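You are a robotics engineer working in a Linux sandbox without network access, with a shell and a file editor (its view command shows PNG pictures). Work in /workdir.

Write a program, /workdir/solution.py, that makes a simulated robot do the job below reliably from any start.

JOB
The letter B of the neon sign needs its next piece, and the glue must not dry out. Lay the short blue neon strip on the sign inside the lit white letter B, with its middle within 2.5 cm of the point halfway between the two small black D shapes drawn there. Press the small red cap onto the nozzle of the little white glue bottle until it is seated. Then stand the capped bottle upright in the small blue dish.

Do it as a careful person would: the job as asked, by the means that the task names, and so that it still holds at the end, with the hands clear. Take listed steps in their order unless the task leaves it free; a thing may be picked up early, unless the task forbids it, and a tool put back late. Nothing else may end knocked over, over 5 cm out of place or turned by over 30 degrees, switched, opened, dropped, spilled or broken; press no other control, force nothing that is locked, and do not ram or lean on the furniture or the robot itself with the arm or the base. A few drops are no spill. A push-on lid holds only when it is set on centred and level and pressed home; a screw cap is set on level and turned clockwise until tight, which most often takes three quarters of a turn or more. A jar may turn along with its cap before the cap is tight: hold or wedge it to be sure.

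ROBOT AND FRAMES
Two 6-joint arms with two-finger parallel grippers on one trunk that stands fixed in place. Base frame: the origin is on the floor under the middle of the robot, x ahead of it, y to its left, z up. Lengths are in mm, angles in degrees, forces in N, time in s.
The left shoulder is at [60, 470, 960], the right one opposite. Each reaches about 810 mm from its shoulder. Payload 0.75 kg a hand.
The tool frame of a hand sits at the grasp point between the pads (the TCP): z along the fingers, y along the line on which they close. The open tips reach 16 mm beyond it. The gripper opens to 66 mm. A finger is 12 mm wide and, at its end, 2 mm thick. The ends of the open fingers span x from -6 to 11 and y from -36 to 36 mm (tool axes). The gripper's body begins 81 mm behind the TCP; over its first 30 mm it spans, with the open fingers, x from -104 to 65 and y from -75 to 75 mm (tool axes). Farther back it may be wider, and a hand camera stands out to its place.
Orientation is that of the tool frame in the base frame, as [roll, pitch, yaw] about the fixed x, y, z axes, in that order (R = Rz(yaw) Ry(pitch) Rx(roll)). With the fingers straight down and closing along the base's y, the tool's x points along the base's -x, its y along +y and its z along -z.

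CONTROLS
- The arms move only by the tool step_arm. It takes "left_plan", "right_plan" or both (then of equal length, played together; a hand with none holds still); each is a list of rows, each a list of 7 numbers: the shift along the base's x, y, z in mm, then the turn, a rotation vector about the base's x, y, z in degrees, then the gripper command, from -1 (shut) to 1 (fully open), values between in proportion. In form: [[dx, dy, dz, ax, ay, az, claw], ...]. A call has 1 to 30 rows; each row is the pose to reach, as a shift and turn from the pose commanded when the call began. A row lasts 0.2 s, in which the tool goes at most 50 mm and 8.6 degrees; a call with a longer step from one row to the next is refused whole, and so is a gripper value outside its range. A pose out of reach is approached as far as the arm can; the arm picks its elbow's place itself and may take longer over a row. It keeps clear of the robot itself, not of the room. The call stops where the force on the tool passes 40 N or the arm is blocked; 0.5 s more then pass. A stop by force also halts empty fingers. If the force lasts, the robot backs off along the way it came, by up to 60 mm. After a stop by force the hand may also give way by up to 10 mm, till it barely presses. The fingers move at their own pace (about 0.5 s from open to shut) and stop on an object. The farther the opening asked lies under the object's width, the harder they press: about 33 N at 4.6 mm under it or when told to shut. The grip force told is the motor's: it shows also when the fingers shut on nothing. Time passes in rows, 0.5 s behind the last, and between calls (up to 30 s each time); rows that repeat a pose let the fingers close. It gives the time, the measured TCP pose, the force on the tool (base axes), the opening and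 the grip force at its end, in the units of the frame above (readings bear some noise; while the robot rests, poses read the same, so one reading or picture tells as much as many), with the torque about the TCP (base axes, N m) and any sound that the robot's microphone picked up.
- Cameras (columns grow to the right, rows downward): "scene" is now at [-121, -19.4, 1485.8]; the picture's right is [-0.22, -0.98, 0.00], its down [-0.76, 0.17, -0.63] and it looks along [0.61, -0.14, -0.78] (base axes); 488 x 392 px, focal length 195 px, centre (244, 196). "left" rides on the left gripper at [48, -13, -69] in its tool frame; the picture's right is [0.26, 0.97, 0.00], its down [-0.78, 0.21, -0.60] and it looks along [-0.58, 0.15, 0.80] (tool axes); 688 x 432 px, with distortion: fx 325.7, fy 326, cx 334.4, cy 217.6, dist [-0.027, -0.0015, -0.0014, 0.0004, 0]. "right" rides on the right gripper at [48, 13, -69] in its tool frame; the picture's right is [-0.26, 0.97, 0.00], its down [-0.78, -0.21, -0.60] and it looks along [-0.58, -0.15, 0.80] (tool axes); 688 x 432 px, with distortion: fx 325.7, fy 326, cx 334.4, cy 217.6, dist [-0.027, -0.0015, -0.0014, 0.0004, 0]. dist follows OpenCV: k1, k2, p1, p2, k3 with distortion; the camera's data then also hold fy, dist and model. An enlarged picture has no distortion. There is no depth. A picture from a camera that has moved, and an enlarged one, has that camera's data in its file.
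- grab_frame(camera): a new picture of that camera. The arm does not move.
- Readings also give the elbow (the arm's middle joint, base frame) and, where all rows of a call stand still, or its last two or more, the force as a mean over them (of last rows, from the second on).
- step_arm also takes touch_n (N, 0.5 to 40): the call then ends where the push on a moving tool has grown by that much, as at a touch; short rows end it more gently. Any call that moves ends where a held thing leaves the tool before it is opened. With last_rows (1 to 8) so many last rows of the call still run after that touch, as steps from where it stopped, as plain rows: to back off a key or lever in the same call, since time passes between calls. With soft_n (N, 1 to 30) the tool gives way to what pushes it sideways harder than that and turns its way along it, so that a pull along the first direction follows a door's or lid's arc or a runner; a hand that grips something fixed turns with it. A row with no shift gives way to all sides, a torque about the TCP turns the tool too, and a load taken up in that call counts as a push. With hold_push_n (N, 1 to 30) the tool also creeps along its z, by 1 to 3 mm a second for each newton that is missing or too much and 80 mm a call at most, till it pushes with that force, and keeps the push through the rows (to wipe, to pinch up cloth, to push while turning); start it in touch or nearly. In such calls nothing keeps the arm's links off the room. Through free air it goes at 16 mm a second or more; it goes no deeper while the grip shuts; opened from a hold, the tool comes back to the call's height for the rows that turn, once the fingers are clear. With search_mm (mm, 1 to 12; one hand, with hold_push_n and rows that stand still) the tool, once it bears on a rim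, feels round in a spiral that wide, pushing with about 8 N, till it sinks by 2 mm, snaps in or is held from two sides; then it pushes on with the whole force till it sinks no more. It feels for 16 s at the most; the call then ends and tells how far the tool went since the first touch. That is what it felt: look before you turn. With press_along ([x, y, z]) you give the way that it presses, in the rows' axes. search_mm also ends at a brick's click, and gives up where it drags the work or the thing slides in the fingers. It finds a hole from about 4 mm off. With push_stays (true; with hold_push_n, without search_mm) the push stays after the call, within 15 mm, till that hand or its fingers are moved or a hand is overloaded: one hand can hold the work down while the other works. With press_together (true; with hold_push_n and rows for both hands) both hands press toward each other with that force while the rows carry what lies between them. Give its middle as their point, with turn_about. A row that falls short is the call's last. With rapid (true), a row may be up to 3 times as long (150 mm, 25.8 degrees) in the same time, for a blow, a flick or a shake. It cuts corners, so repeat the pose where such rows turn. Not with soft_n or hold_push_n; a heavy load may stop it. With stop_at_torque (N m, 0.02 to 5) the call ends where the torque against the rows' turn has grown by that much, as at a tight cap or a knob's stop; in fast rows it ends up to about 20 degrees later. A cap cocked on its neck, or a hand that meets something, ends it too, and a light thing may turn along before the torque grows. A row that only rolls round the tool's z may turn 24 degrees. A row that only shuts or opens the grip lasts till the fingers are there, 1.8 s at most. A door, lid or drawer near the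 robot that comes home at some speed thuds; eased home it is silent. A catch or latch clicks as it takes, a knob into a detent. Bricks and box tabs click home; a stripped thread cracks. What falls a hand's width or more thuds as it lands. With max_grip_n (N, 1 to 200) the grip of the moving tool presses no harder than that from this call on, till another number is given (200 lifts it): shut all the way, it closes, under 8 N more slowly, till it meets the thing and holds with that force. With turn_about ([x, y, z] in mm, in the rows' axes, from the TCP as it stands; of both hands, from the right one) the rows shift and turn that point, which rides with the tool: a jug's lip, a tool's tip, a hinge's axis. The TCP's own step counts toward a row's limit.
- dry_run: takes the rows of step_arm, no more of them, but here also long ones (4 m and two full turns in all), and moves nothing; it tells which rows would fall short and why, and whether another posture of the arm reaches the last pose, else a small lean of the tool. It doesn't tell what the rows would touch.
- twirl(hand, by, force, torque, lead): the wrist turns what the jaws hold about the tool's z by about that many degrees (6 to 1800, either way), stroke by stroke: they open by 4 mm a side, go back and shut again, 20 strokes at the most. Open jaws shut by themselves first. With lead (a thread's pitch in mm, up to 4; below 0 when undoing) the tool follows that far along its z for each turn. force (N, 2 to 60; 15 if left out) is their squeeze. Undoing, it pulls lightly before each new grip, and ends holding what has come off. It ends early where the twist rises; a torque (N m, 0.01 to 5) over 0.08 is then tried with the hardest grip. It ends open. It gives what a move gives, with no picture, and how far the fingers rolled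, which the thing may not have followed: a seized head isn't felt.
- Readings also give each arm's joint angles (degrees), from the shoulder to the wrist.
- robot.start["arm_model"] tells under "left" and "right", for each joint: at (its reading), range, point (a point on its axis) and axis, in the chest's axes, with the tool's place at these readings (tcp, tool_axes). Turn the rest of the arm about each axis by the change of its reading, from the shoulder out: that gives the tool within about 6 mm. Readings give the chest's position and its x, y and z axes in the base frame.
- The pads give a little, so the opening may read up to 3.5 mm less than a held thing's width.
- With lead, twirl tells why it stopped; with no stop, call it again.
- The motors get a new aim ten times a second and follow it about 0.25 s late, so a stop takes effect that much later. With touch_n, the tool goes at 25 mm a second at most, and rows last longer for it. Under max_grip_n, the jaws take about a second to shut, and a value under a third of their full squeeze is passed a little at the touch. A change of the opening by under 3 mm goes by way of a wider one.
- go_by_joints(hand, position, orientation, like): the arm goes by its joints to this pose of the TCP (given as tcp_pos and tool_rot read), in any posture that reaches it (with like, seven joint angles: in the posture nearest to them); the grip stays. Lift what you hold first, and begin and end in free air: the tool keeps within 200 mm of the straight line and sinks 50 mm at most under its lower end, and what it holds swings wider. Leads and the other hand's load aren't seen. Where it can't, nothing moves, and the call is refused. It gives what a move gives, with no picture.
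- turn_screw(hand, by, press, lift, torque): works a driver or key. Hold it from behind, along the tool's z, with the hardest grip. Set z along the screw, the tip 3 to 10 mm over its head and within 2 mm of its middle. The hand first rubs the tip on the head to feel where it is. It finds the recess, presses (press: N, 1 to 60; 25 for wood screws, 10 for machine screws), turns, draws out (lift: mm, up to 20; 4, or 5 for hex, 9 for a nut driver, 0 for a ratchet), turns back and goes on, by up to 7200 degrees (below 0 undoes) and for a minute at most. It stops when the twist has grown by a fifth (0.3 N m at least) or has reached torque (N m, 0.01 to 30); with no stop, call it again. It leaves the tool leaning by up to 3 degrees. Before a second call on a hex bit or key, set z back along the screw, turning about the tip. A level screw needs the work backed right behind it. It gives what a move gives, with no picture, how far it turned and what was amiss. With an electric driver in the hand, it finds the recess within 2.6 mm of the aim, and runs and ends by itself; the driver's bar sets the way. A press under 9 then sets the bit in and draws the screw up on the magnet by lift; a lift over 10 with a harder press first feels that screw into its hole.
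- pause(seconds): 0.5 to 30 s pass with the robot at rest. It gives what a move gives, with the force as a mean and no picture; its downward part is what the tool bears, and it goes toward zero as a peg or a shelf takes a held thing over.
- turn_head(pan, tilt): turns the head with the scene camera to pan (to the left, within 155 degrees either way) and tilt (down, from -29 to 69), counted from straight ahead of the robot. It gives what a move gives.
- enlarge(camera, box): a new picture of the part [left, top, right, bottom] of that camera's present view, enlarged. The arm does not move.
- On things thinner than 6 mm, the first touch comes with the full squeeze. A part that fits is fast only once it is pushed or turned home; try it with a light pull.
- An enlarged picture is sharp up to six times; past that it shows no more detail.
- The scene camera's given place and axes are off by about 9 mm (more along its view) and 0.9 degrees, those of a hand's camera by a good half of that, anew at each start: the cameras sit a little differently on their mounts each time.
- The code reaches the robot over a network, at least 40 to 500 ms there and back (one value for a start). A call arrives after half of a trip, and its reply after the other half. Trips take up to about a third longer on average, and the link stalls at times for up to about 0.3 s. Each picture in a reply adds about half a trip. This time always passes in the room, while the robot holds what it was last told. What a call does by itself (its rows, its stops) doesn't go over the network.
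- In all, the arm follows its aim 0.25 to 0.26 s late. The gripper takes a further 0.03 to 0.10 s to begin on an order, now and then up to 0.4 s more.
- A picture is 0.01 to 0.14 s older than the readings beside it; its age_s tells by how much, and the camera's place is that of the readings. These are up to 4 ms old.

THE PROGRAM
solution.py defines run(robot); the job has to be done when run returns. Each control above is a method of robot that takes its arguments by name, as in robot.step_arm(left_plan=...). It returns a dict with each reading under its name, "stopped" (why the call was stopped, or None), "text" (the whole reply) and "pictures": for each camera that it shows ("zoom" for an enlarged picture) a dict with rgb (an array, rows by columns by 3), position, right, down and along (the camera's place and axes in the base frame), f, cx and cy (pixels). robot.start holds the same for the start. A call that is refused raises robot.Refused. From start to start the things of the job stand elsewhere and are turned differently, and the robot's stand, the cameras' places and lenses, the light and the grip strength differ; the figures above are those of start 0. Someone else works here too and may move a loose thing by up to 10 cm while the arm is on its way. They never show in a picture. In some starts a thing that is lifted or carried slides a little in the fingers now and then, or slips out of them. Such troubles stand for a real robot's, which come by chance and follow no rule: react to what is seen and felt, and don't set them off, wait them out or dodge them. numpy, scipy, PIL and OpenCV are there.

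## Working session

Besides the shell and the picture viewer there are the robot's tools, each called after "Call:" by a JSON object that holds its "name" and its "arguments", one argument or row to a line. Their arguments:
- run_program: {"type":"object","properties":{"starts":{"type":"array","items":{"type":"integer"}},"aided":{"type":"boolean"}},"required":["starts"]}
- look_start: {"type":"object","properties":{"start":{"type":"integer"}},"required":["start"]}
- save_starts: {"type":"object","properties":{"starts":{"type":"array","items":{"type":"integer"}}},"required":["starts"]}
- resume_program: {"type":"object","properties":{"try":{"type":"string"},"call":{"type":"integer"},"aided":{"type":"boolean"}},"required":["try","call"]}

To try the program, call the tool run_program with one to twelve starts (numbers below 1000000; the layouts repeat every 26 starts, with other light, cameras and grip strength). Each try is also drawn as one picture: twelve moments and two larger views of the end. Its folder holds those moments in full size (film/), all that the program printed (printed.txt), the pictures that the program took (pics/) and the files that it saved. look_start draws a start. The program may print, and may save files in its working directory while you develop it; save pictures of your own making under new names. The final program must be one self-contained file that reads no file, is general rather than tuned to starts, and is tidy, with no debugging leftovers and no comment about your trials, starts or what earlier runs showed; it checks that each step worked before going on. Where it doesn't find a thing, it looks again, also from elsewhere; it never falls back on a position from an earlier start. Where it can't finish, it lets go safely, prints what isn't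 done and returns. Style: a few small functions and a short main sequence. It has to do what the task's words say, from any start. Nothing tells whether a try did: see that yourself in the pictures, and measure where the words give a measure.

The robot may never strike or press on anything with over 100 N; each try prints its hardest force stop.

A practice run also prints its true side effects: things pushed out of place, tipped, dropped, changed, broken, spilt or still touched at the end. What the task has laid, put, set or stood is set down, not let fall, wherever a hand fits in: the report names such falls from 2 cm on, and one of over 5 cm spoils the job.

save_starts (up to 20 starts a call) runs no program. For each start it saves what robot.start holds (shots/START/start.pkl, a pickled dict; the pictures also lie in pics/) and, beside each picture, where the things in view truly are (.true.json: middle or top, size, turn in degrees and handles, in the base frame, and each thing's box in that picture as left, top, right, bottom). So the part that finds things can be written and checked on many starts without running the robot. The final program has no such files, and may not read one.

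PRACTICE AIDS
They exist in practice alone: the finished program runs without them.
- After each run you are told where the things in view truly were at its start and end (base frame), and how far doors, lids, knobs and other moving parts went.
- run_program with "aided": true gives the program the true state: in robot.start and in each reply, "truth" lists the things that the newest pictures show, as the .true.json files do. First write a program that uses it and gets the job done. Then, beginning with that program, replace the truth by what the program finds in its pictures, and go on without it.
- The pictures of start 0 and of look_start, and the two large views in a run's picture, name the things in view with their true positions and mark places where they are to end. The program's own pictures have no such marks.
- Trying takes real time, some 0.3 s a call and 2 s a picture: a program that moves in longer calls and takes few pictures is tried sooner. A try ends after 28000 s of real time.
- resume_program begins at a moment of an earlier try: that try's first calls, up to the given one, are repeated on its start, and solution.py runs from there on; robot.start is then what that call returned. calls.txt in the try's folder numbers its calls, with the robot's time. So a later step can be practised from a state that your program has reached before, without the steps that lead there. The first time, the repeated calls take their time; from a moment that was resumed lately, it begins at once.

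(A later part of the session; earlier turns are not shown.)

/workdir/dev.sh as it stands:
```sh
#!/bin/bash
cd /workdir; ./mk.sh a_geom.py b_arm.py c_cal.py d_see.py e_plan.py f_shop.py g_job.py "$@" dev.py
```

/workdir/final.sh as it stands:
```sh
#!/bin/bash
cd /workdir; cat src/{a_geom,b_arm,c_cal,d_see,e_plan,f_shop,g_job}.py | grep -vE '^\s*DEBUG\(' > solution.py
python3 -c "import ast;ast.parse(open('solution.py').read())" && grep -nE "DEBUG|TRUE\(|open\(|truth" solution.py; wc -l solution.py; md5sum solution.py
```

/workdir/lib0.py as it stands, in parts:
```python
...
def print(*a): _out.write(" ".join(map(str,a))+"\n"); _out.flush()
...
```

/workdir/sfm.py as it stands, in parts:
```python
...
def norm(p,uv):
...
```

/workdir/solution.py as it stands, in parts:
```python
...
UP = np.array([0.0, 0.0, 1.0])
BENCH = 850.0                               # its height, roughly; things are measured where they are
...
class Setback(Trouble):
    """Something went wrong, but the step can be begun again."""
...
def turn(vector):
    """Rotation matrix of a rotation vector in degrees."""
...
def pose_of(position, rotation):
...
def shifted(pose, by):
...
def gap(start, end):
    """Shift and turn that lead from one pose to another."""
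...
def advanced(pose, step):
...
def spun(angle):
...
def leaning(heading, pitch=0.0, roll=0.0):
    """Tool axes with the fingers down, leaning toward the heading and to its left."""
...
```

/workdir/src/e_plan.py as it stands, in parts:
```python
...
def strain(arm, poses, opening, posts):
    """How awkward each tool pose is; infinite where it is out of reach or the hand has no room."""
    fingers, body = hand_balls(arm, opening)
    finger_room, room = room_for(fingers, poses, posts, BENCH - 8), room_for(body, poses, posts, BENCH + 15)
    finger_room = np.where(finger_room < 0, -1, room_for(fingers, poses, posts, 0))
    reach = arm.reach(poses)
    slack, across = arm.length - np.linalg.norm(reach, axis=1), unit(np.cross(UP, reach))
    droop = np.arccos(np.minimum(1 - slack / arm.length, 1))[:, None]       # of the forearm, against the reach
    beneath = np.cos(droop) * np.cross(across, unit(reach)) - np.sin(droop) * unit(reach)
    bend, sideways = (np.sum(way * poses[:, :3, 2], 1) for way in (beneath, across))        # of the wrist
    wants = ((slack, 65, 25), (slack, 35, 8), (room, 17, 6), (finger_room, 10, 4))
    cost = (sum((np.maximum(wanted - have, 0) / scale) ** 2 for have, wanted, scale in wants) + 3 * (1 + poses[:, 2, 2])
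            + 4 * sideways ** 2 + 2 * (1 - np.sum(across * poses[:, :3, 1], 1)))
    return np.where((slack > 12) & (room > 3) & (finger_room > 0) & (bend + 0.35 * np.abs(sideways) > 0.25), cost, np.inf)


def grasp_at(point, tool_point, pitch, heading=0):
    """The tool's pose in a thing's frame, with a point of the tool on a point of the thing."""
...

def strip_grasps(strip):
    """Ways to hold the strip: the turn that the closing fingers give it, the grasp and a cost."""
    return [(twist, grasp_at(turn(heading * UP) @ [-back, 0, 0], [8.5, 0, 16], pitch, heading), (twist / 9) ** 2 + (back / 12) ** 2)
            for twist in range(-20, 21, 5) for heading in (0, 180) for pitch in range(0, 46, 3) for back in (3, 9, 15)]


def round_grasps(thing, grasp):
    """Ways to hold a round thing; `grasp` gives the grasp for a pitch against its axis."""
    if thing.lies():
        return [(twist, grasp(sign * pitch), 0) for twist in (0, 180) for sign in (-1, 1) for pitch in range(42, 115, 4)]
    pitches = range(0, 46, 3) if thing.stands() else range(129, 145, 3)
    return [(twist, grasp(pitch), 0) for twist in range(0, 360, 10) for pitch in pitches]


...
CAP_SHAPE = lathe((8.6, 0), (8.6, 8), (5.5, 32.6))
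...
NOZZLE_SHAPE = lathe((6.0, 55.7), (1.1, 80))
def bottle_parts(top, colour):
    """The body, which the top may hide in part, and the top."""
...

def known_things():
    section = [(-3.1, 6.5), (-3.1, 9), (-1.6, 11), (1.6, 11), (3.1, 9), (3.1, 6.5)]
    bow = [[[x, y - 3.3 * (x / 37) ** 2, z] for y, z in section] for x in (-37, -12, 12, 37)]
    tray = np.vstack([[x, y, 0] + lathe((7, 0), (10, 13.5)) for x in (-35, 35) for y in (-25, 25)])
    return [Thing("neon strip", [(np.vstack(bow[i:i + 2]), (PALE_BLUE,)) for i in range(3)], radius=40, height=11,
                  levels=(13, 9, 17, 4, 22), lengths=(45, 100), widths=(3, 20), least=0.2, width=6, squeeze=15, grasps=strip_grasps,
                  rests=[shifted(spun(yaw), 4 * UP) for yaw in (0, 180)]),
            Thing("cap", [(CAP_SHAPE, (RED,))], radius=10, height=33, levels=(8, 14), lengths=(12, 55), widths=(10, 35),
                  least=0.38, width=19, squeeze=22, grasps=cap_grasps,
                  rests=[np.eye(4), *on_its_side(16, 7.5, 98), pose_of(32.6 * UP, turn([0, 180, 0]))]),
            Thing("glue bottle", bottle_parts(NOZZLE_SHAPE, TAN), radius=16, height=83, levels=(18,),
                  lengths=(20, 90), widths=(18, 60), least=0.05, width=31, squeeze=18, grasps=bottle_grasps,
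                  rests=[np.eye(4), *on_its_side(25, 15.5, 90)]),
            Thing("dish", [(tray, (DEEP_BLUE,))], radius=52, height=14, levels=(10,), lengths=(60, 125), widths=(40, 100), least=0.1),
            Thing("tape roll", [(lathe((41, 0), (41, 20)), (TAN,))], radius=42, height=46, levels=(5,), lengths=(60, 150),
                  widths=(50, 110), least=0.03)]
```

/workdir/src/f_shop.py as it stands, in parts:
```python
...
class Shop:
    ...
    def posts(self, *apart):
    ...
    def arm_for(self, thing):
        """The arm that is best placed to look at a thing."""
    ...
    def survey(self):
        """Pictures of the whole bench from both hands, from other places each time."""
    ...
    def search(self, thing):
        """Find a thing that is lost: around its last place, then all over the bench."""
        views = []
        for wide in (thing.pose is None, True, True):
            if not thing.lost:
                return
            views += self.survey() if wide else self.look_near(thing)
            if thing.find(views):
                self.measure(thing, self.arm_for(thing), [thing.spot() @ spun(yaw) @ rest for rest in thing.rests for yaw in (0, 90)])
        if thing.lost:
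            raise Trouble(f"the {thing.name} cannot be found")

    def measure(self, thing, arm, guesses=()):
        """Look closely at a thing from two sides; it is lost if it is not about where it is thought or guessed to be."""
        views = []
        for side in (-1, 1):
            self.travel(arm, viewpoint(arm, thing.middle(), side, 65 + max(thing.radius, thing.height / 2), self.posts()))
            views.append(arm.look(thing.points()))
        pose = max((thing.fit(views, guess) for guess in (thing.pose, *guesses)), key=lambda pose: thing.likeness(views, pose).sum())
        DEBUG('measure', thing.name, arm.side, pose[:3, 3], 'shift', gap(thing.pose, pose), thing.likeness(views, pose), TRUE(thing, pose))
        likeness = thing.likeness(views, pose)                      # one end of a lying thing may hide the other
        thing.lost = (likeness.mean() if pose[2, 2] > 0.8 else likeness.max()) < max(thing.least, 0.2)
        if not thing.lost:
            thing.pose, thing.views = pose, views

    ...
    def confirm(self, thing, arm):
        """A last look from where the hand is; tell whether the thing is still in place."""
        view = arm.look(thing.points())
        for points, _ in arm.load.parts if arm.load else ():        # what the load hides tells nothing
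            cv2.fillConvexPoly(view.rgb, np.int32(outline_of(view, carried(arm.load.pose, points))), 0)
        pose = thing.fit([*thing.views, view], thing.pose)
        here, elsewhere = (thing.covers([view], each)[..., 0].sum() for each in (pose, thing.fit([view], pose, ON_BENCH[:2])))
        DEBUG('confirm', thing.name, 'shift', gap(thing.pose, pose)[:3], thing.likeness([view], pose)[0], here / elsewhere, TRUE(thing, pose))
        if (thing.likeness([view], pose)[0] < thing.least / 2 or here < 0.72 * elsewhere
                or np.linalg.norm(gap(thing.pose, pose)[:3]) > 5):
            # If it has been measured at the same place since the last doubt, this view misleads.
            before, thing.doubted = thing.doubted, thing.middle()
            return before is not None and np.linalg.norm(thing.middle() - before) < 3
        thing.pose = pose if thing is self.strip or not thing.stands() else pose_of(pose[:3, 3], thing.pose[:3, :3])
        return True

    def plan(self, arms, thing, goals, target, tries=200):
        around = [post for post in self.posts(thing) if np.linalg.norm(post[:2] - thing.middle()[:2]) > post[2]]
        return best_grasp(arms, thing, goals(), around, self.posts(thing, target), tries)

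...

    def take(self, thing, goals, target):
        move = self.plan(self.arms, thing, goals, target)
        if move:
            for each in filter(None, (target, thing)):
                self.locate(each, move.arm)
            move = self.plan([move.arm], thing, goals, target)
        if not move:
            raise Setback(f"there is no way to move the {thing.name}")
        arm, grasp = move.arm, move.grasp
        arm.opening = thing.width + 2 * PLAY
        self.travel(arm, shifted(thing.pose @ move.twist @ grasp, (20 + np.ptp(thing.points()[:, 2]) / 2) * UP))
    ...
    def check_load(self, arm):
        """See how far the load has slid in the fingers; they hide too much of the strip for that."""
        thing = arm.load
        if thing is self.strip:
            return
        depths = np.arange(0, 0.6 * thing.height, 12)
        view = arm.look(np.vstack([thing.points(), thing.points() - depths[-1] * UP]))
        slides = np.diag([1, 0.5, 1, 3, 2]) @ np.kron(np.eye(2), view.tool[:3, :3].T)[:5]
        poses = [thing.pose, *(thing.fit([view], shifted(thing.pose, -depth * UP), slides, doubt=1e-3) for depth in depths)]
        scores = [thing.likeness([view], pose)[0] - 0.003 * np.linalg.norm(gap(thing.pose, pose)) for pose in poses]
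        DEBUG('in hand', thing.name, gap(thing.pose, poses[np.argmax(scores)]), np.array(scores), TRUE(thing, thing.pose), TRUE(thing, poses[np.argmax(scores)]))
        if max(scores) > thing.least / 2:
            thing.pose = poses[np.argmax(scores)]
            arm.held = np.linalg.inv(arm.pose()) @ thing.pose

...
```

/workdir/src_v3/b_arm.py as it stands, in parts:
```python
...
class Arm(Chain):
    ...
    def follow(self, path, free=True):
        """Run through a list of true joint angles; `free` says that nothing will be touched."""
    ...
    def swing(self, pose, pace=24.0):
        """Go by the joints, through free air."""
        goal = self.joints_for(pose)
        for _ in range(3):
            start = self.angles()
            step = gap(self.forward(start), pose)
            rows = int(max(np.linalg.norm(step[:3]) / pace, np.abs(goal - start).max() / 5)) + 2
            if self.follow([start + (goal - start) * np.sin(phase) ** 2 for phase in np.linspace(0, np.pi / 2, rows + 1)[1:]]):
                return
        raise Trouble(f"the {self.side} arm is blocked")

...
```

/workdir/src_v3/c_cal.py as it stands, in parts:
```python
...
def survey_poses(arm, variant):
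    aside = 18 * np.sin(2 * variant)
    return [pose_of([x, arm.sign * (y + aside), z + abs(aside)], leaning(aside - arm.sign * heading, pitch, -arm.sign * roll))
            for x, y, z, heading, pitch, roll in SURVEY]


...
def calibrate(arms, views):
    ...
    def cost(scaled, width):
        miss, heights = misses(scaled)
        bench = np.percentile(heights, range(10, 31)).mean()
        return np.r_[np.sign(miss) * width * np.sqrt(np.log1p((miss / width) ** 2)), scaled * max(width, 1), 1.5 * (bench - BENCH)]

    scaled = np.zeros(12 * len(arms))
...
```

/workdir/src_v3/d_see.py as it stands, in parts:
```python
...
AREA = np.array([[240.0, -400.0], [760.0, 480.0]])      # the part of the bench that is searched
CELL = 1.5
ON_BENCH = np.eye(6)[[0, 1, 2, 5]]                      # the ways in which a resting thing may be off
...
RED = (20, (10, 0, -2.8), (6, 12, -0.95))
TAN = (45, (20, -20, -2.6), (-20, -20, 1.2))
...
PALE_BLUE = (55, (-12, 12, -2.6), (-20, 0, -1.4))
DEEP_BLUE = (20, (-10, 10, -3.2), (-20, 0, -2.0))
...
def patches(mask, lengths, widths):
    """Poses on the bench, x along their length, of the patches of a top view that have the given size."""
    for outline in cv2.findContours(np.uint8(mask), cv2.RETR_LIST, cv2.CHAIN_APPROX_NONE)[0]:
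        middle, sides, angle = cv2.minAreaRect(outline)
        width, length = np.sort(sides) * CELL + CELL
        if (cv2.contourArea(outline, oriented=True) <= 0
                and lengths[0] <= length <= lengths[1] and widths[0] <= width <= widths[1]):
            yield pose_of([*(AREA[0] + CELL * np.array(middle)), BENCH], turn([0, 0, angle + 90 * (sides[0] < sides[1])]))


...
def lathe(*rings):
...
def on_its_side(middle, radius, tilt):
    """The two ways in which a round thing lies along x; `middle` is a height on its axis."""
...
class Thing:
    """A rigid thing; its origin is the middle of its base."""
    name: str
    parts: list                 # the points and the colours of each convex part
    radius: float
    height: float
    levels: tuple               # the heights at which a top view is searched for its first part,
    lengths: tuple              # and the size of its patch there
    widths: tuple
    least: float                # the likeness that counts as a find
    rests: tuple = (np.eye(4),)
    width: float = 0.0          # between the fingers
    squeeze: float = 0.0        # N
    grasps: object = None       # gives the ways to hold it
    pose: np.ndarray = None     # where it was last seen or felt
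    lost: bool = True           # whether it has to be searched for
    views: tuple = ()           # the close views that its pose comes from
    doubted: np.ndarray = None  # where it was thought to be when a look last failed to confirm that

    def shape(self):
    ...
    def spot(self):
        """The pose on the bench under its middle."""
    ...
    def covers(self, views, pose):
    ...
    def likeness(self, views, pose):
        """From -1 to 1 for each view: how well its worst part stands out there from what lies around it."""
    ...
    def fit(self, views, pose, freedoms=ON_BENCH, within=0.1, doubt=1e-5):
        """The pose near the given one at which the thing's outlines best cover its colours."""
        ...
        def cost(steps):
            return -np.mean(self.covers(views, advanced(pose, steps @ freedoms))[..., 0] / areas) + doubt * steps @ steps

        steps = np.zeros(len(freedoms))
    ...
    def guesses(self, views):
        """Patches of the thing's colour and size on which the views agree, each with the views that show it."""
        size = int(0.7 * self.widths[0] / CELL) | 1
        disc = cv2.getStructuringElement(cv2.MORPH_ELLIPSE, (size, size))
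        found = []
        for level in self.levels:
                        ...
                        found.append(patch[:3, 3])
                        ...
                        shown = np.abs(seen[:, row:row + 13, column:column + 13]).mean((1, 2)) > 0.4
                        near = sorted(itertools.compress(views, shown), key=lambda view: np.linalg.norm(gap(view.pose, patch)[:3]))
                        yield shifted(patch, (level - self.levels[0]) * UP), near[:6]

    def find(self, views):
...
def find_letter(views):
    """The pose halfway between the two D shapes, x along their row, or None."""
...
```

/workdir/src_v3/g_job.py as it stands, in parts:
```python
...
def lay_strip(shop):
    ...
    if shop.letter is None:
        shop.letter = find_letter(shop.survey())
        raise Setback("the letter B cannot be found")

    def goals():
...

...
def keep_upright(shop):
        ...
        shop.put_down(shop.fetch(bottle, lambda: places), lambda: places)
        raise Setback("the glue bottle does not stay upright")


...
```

```bash
cd /workdir && python3 - <<'EOF'
def edit(p,*pairs):
    p='src/'+p; s=open(p).read()
    for a,b in pairs:
        assert s.count(a)==1,(p,a,s.count(a))
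        s=s.replace(a,b)
    open(p,'w').write(s)
edit('b_arm.py',('''            if self.follow([start + (goal - start) * np.sin(phase) ** 2 for phase in np.linspace(0, np.pi / 2, rows + 1)[1:]]):
''','''            shares = np.sin(np.linspace(0, np.pi / 2, rows + 1)[1:]) ** 2
            if self.follow([start + share * (goal - start) for share in shares]):
'''))
edit('c_cal.py',('''    return [pose_of([x, arm.sign * (y + aside), z + abs(aside)], leaning(aside - arm.sign * heading, pitch, -arm.sign * roll))
''','''    return [pose_of([x, arm.sign * (y + aside), z + abs(aside)],
                    leaning(aside - arm.sign * heading, pitch, -arm.sign * roll))
'''),('''        return np.r_[np.sign(miss) * width * np.sqrt(np.log1p((miss / width) ** 2)), scaled * max(width, 1), 1.5 * (bench - BENCH)]
''','''        damped = np.sign(miss) * width * np.sqrt(np.log1p((miss / width) ** 2))         # false matches count little
        return np.r_[damped, scaled * max(width, 1), 1.5 * (bench - BENCH)]
'''))
edit('d_see.py',('''            yield pose_of([*(AREA[0] + CELL * np.array(middle)), BENCH], turn([0, 0, angle + 90 * (sides[0] < sides[1])]))
''','''            yaw = angle + 90 * (sides[0] < sides[1])
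            yield pose_of([*(AREA[0] + CELL * np.array(middle)), BENCH], turn(yaw * UP))
'''),('''            return -np.mean(self.covers(views, advanced(pose, steps @ freedoms))[..., 0] / areas) + doubt * steps @ steps
''','''            covered = self.covers(views, advanced(pose, steps @ freedoms))[..., 0]
            return doubt * steps @ steps - np.mean(covered / areas)
'''),('''                        near = sorted(itertools.compress(views, shown), key=lambda view: np.linalg.norm(gap(view.pose, patch)[:3]))
''','''                        near = sorted(itertools.compress(views, shown),
                                      key=lambda view: np.linalg.norm(gap(view.pose, patch)[:3]))
'''),('''    rests: tuple = (np.eye(4),)
''','''    rests: tuple = (np.eye(4),)  # the poses in which it may rest on a patch
'''))
edit('e_plan.py',('''    return np.where((slack > 12) & (room > 3) & (finger_room > 0) & (bend + 0.35 * np.abs(sideways) > 0.25), cost, np.inf)
''','''    possible = (slack > 12) & (room > 3) & (finger_room > 0) & (bend + 0.35 * np.abs(sideways) > 0.25)
    return np.where(possible, cost, np.inf)
'''),('''def strip_grasps(strip):''','''def strip_grasps(_):'''),
('''    return [(twist, grasp_at(turn(heading * UP) @ [-back, 0, 0], [8.5, 0, 16], pitch, heading), (twist / 9) ** 2 + (back / 12) ** 2)
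''','''    return [(twist, grasp_at(turn(heading * UP) @ [-back, 0, 0], [8.5, 0, 16], pitch, heading),
             (twist / 9) ** 2 + (back / 12) ** 2)
'''),('''        return [(twist, grasp(sign * pitch), 0) for twist in (0, 180) for sign in (-1, 1) for pitch in range(42, 115, 4)]
''','''        return [(twist, grasp(sign * pitch), 0)
                for twist in (0, 180) for sign in (-1, 1) for pitch in range(42, 115, 4)]
'''))
s=open('src/e_plan.py').read(); i=s.index('    return [Thing("neon strip"')
s=s[:i]+'''    return [Thing("neon strip", [(np.vstack(bow[i:i + 2]), (PALE_BLUE,)) for i in range(3)], radius=40, height=11,
                  levels=(13, 9, 17, 4, 22), lengths=(45, 100), widths=(3, 20), least=0.2,
                  rests=[shifted(spun(yaw), 4 * UP) for yaw in (0, 180)],
                  width=6, squeeze=15, grasps=strip_grasps),
            Thing("cap", [(CAP_SHAPE, (RED,))], radius=10, height=33,
                  levels=(8, 14), lengths=(12, 55), widths=(10, 35), least=0.38,
                  rests=[np.eye(4), *on_its_side(16, 7.5, 98), pose_of(32.6 * UP, turn([0, 180, 0]))],
                  width=19, squeeze=22, grasps=cap_grasps),
            Thing("glue bottle", bottle_parts(NOZZLE_SHAPE, TAN), radius=16, height=83,
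                  levels=(18,), lengths=(20, 90), widths=(18, 60), least=0.05,
                  rests=[np.eye(4), *on_its_side(25, 15.5, 90)],
                  width=31, squeeze=18, grasps=bottle_grasps),
            Thing("dish", [(tray, (DEEP_BLUE,))], radius=52, height=14,
                  levels=(10,), lengths=(60, 125), widths=(40, 100), least=0.1),
            Thing("tape roll", [(lathe((41, 0), (41, 20)), (TAN,))], radius=42, height=46,
                  levels=(5,), lengths=(60, 150), widths=(50, 110), least=0.03)]
'''
s=s.replace('''def known_things():
''','''def known_things():
    """The four things of the job, and the tape roll, which the hands have to keep clear of."""
''')
open('src/e_plan.py','w').write(s)
edit('f_shop.py',('''                self.measure(thing, self.arm_for(thing), [thing.spot() @ spun(yaw) @ rest for rest in thing.rests for yaw in (0, 90)])
''','''                guesses = [thing.spot() @ spun(yaw) @ rest for rest in thing.rests for yaw in (0, 90)]
                self.measure(thing, self.arm_for(thing), guesses)
'''),('''it is lost if it is not about where it is thought or guessed to be."""
        views = []
''','''it is lost if it is not near its pose or one of the guesses."""
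        views, distance = [], 65 + max(thing.radius, thing.height / 2)
'''),('''side, 65 + max(thing.radius, thing.height / 2), self.posts()))''','''side, distance, self.posts()))'''),
('''        pose = max((thing.fit(views, guess) for guess in (thing.pose, *guesses)), key=lambda pose: thing.likeness(views, pose).sum())
''','''        fits = [thing.fit(views, guess) for guess in (thing.pose, *guesses)]
        pose = max(fits, key=lambda fit: thing.likeness(views, fit).sum())
'''),('''        here, elsewhere = (thing.covers([view], each)[..., 0].sum() for each in (pose, thing.fit([view], pose, ON_BENCH[:2])))
''','''        moved = thing.fit([view], pose, ON_BENCH[:2])
        here, elsewhere = (thing.covers([view], each)[..., 0].sum() for each in (pose, moved))
'''),('''        poses = [thing.pose, *(thing.fit([view], shifted(thing.pose, -depth * UP), slides, doubt=1e-3) for depth in depths)]
''','''        poses = [thing.pose]
        poses += [thing.fit([view], shifted(thing.pose, -depth * UP), slides, doubt=1e-3) for depth in depths]
'''),('''    def plan(self, arms, thing, goals, target, tries=200):
''','''    def plan(self, arms, thing, goals, target, tries=200):
        """The best move of a thing; what it lies on or in does not count as being in the way."""
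'''),('''    def take(self, thing, goals, target):
''','''    def take(self, thing, goals, target):
        """Measure a thing and its target with the arm that suits them, then grip the thing; gives that arm."""
'''))
edit('g_job.py',('''        shop.letter = find_letter(shop.survey())
        raise Setback''','''        shop.letter = find_letter(shop.survey())
    if shop.letter is None:
        raise Setback'''),('''        raise Setback("the glue bottle does not stay upright")
''',''))
EOF
./final.sh; awk 'length>120' solution.py; sed -n '/# -* the job/,$p' solution.py
```

```text
1194 solution.py
c476a614ebed9aa01876f56efa225d19  solution.py
# ---------------------------------------------------------------- the job
# A step is run again and again until it returns True, which it does once it has seen that it is done.

def look_around(shop):
    """Calibrate the arms and find everything."""
    for arm in shop.arms:
        arm.swing(rest_pose(arm))
    views = shop.survey()
    calibrate(shop.arms, views)
    for arm in shop.arms:
        arm.tint = tint_of([view for view in views if view.arm is arm])
    for thing in shop.things:
        thing.find(views)
    shop.letter = find_letter(views)
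    homes = [thing.middle() * [1, 1, 0] for thing in (shop.cap, shop.bottle, shop.dish) if not thing.lost]
    shop.spots = [(a + b) / 2 for a, b in itertools.combinations_with_replacement(homes, 2)]
    return True


def lay_strip(shop):
    strip = shop.strip
    if shop.letter is None:
        shop.letter = find_letter(shop.survey())
    if shop.letter is None:
        raise Setback("the letter B cannot be found")

    def goals():
        return [(shop.letter @ spun(yaw), 6 * np.sin(np.radians(yaw)) ** 2) for yaw in range(0, 360, 5)]

    def laid():
        miss = strip.pose[:3, 3] - shop.letter[:3, 3]
        return np.linalg.norm(miss[:2]) < 13 and miss[2] < 8

    return shop.verify(laid, strip) or shop.put_down(shop.fetch(strip, goals), goals)


def snapped(arm):
    """Whether the cap was heard to snap home, and not to pop off after that."""
    return arm.heard.rfind("snap") > arm.heard.rfind("pop")


def press_home(arm, pose, pushes):
    """Go on to a pose and press there, harder and harder, until something snaps; gives the height that is left."""
    arm.glide(pose, pace=2, free=False)
    for _ in range(pushes):
        if snapped(arm) or arm.pose()[2, 3] < pose[2, 3] - 6 or not arm.push_down(pose, 3):
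            break
    return arm.pose()[2, 3] - pose[2, 3]


def set_cap_on(shop):
    """Lower the cap over the nozzle and press it while it is held; tell whether it snapped home."""
    cap, bottle = shop.cap, shop.bottle

    def goals():
        return any_way_round(shifted(bottle.pose, SEATED * UP))

    arm = shop.fetch(cap, goals, bottle)
    pose, arm.heard = shop.bring_over(arm, goals, bottle, 52), ""
    went_on = arm.come_down(pose, (41, 34, 27, 19, 12, 6)) and press_home(arm, pose, 2) < 12
    arm.ease()
    if not went_on and not snapped(arm):
        raise Setback("the cap is stopped above the nozzle")
    arm.release()                           # even a cap that is not seated would take the bottle up with it
    shop.measure(cap, arm)
    shop.seat = bottle.pose[:3, 3] + SEATED * UP
    miss = cap.pose[:3, 3] - shop.seat
    if not snapped(arm) and (cap.lost or np.linalg.norm(miss) > 18):
        raise Setback("the cap is not on the nozzle")
    shop.things.remove(cap)                 # from here on it is a part of the bottle
    bottle.parts = bottle_parts(CAP_SHAPE + SEATED * UP, RED)
    bottle.pose, bottle.lost = shifted(bottle.pose, miss * [1, 1, 0]), cap.lost
    return snapped(arm)


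def press_cap_top(shop):
    """Press on the top of the cap with the fingers shut; tell whether it is seated."""
    cap, bottle, arm = shop.cap, shop.bottle, shop.arm_for(shop.bottle)
    shop.locate(bottle, arm)
    top = carried(bottle.pose, bottle.height * UP)
    poses = np.array([grasp_at(top, [2.5, 0, 16], pitch, bearing(top - arm.shoulder)) for pitch in range(0, 46, 3)])
    pose = poses[strain(arm, poses, 0, shop.posts(bottle)).argmin()]
    shop.travel(arm, shifted(pose, 30 * UP))
    if not shop.confirm(bottle, arm):
        raise Setback("the glue bottle does not stay where it was seen")
    arm.grip(0)
    arm.heard = ""
    pressed = arm.come_down(pose, (18, 9)) and press_home(arm, pose, 6) > -6
    arm.ease()
    arm.glide(shifted(pose, 25 * UP), pace=5)
    arm.grip(OPEN)
    if snapped(arm):
        return True
    cap.pose = shifted(bottle.pose, SEATED * UP)
    shop.measure(cap, arm)
    return pressed and not cap.lost and cap.pose[2, 3] < shop.seat[2] + 1


def keep_upright(shop):
    """Stand the bottle up again if it has fallen over; from a slight tilt it rights itself."""
    bottle = shop.bottle
    shop.search(bottle)
    if not bottle.stands():
        places = [(place @ pose_of(abs(tilt) / 4 * UP, turn([0, tilt, 0])), cost + abs(tilt) / 12)
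                  for place, cost in shop.places(bottle, bottle.spot()) for tilt in (-12, 0, 12)]
        shop.put_down(shop.fetch(bottle, lambda: places), lambda: places)


def cap_bottle(shop):
    keep_upright(shop)
    return set_cap_on(shop) if shop.cap in shop.things else press_cap_top(shop)


def stand_bottle(shop):
    bottle, dish = shop.bottle, shop.dish

    def goals():
        return any_way_round(pose_of(dish.pose[:3, 3] + 4 * UP, np.eye(3)))

    def stood():
        miss = carried(np.linalg.inv(dish.pose), bottle.pose[:3, 3])
        return bottle.stands() and np.all(np.abs(miss) < [20, 12, 10])

    keep_upright(shop)
    return shop.verify(stood, bottle, dish) or shop.put_down(shop.fetch(bottle, goals, dish), goals, dish)


def clear_hands(shop):
    shop.park()
    return True


def persist(step, shop, robot):
    """Run a step until it is done; gives what kept it from being done, or None."""
    reason = "it does not hold"
    for _ in range(10):
        try:
            shop.put_back()
            if step(shop):
                return None
        except Setback as setback:
            reason = setback
        except (Trouble, robot.Refused) as trouble:
            return trouble
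    return reason


def run(robot):
    shop, troubles = Shop(robot), {}
    # Each step with the one that it needs; the strip is checked again at the end.
    for step, needed in ((look_around, None), (lay_strip, look_around), (cap_bottle, look_around),
                         (stand_bottle, cap_bottle), (lay_strip, look_around), (clear_hands, None)):
        troubles[step] = troubles.get(needed) or persist(step, shop, robot)
    for step, trouble in troubles.items():
        if trouble:
            print(f"Not done: {step.__name__.replace('_', ' ')}: {trouble}")
```

```bash
cd /workdir && sed -i 's/press_home(arm, pose, 6) > -6/press_home(arm, pose, 8) > -6/; s/shop.seat\[2\] + 1$/shop.seat[2] + 2/' src/g_job.py && ./final.sh && grep -n "press_home(arm, pose, 8)\|shop.seat\[2\]" solution.py && python3 -c "
import runpy; m=runpy.run_path('solution.py'); print([t.name for t in m['known_things']()])" && rm -rf src_v3 && cp -r src src_v3
```

```text
1194 solution.py
d6b8ecfd86c036752f921abd4ec8a10b  solution.py
1126:    pressed = arm.come_down(pose, (18, 9)) and press_home(arm, pose, 8) > -6
1134:    return pressed and not cap.lost and cap.pose[2, 3] < shop.seat[2] + 2
['neon strip', 'cap', 'glue bottle', 'dish', 'tape roll']
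```

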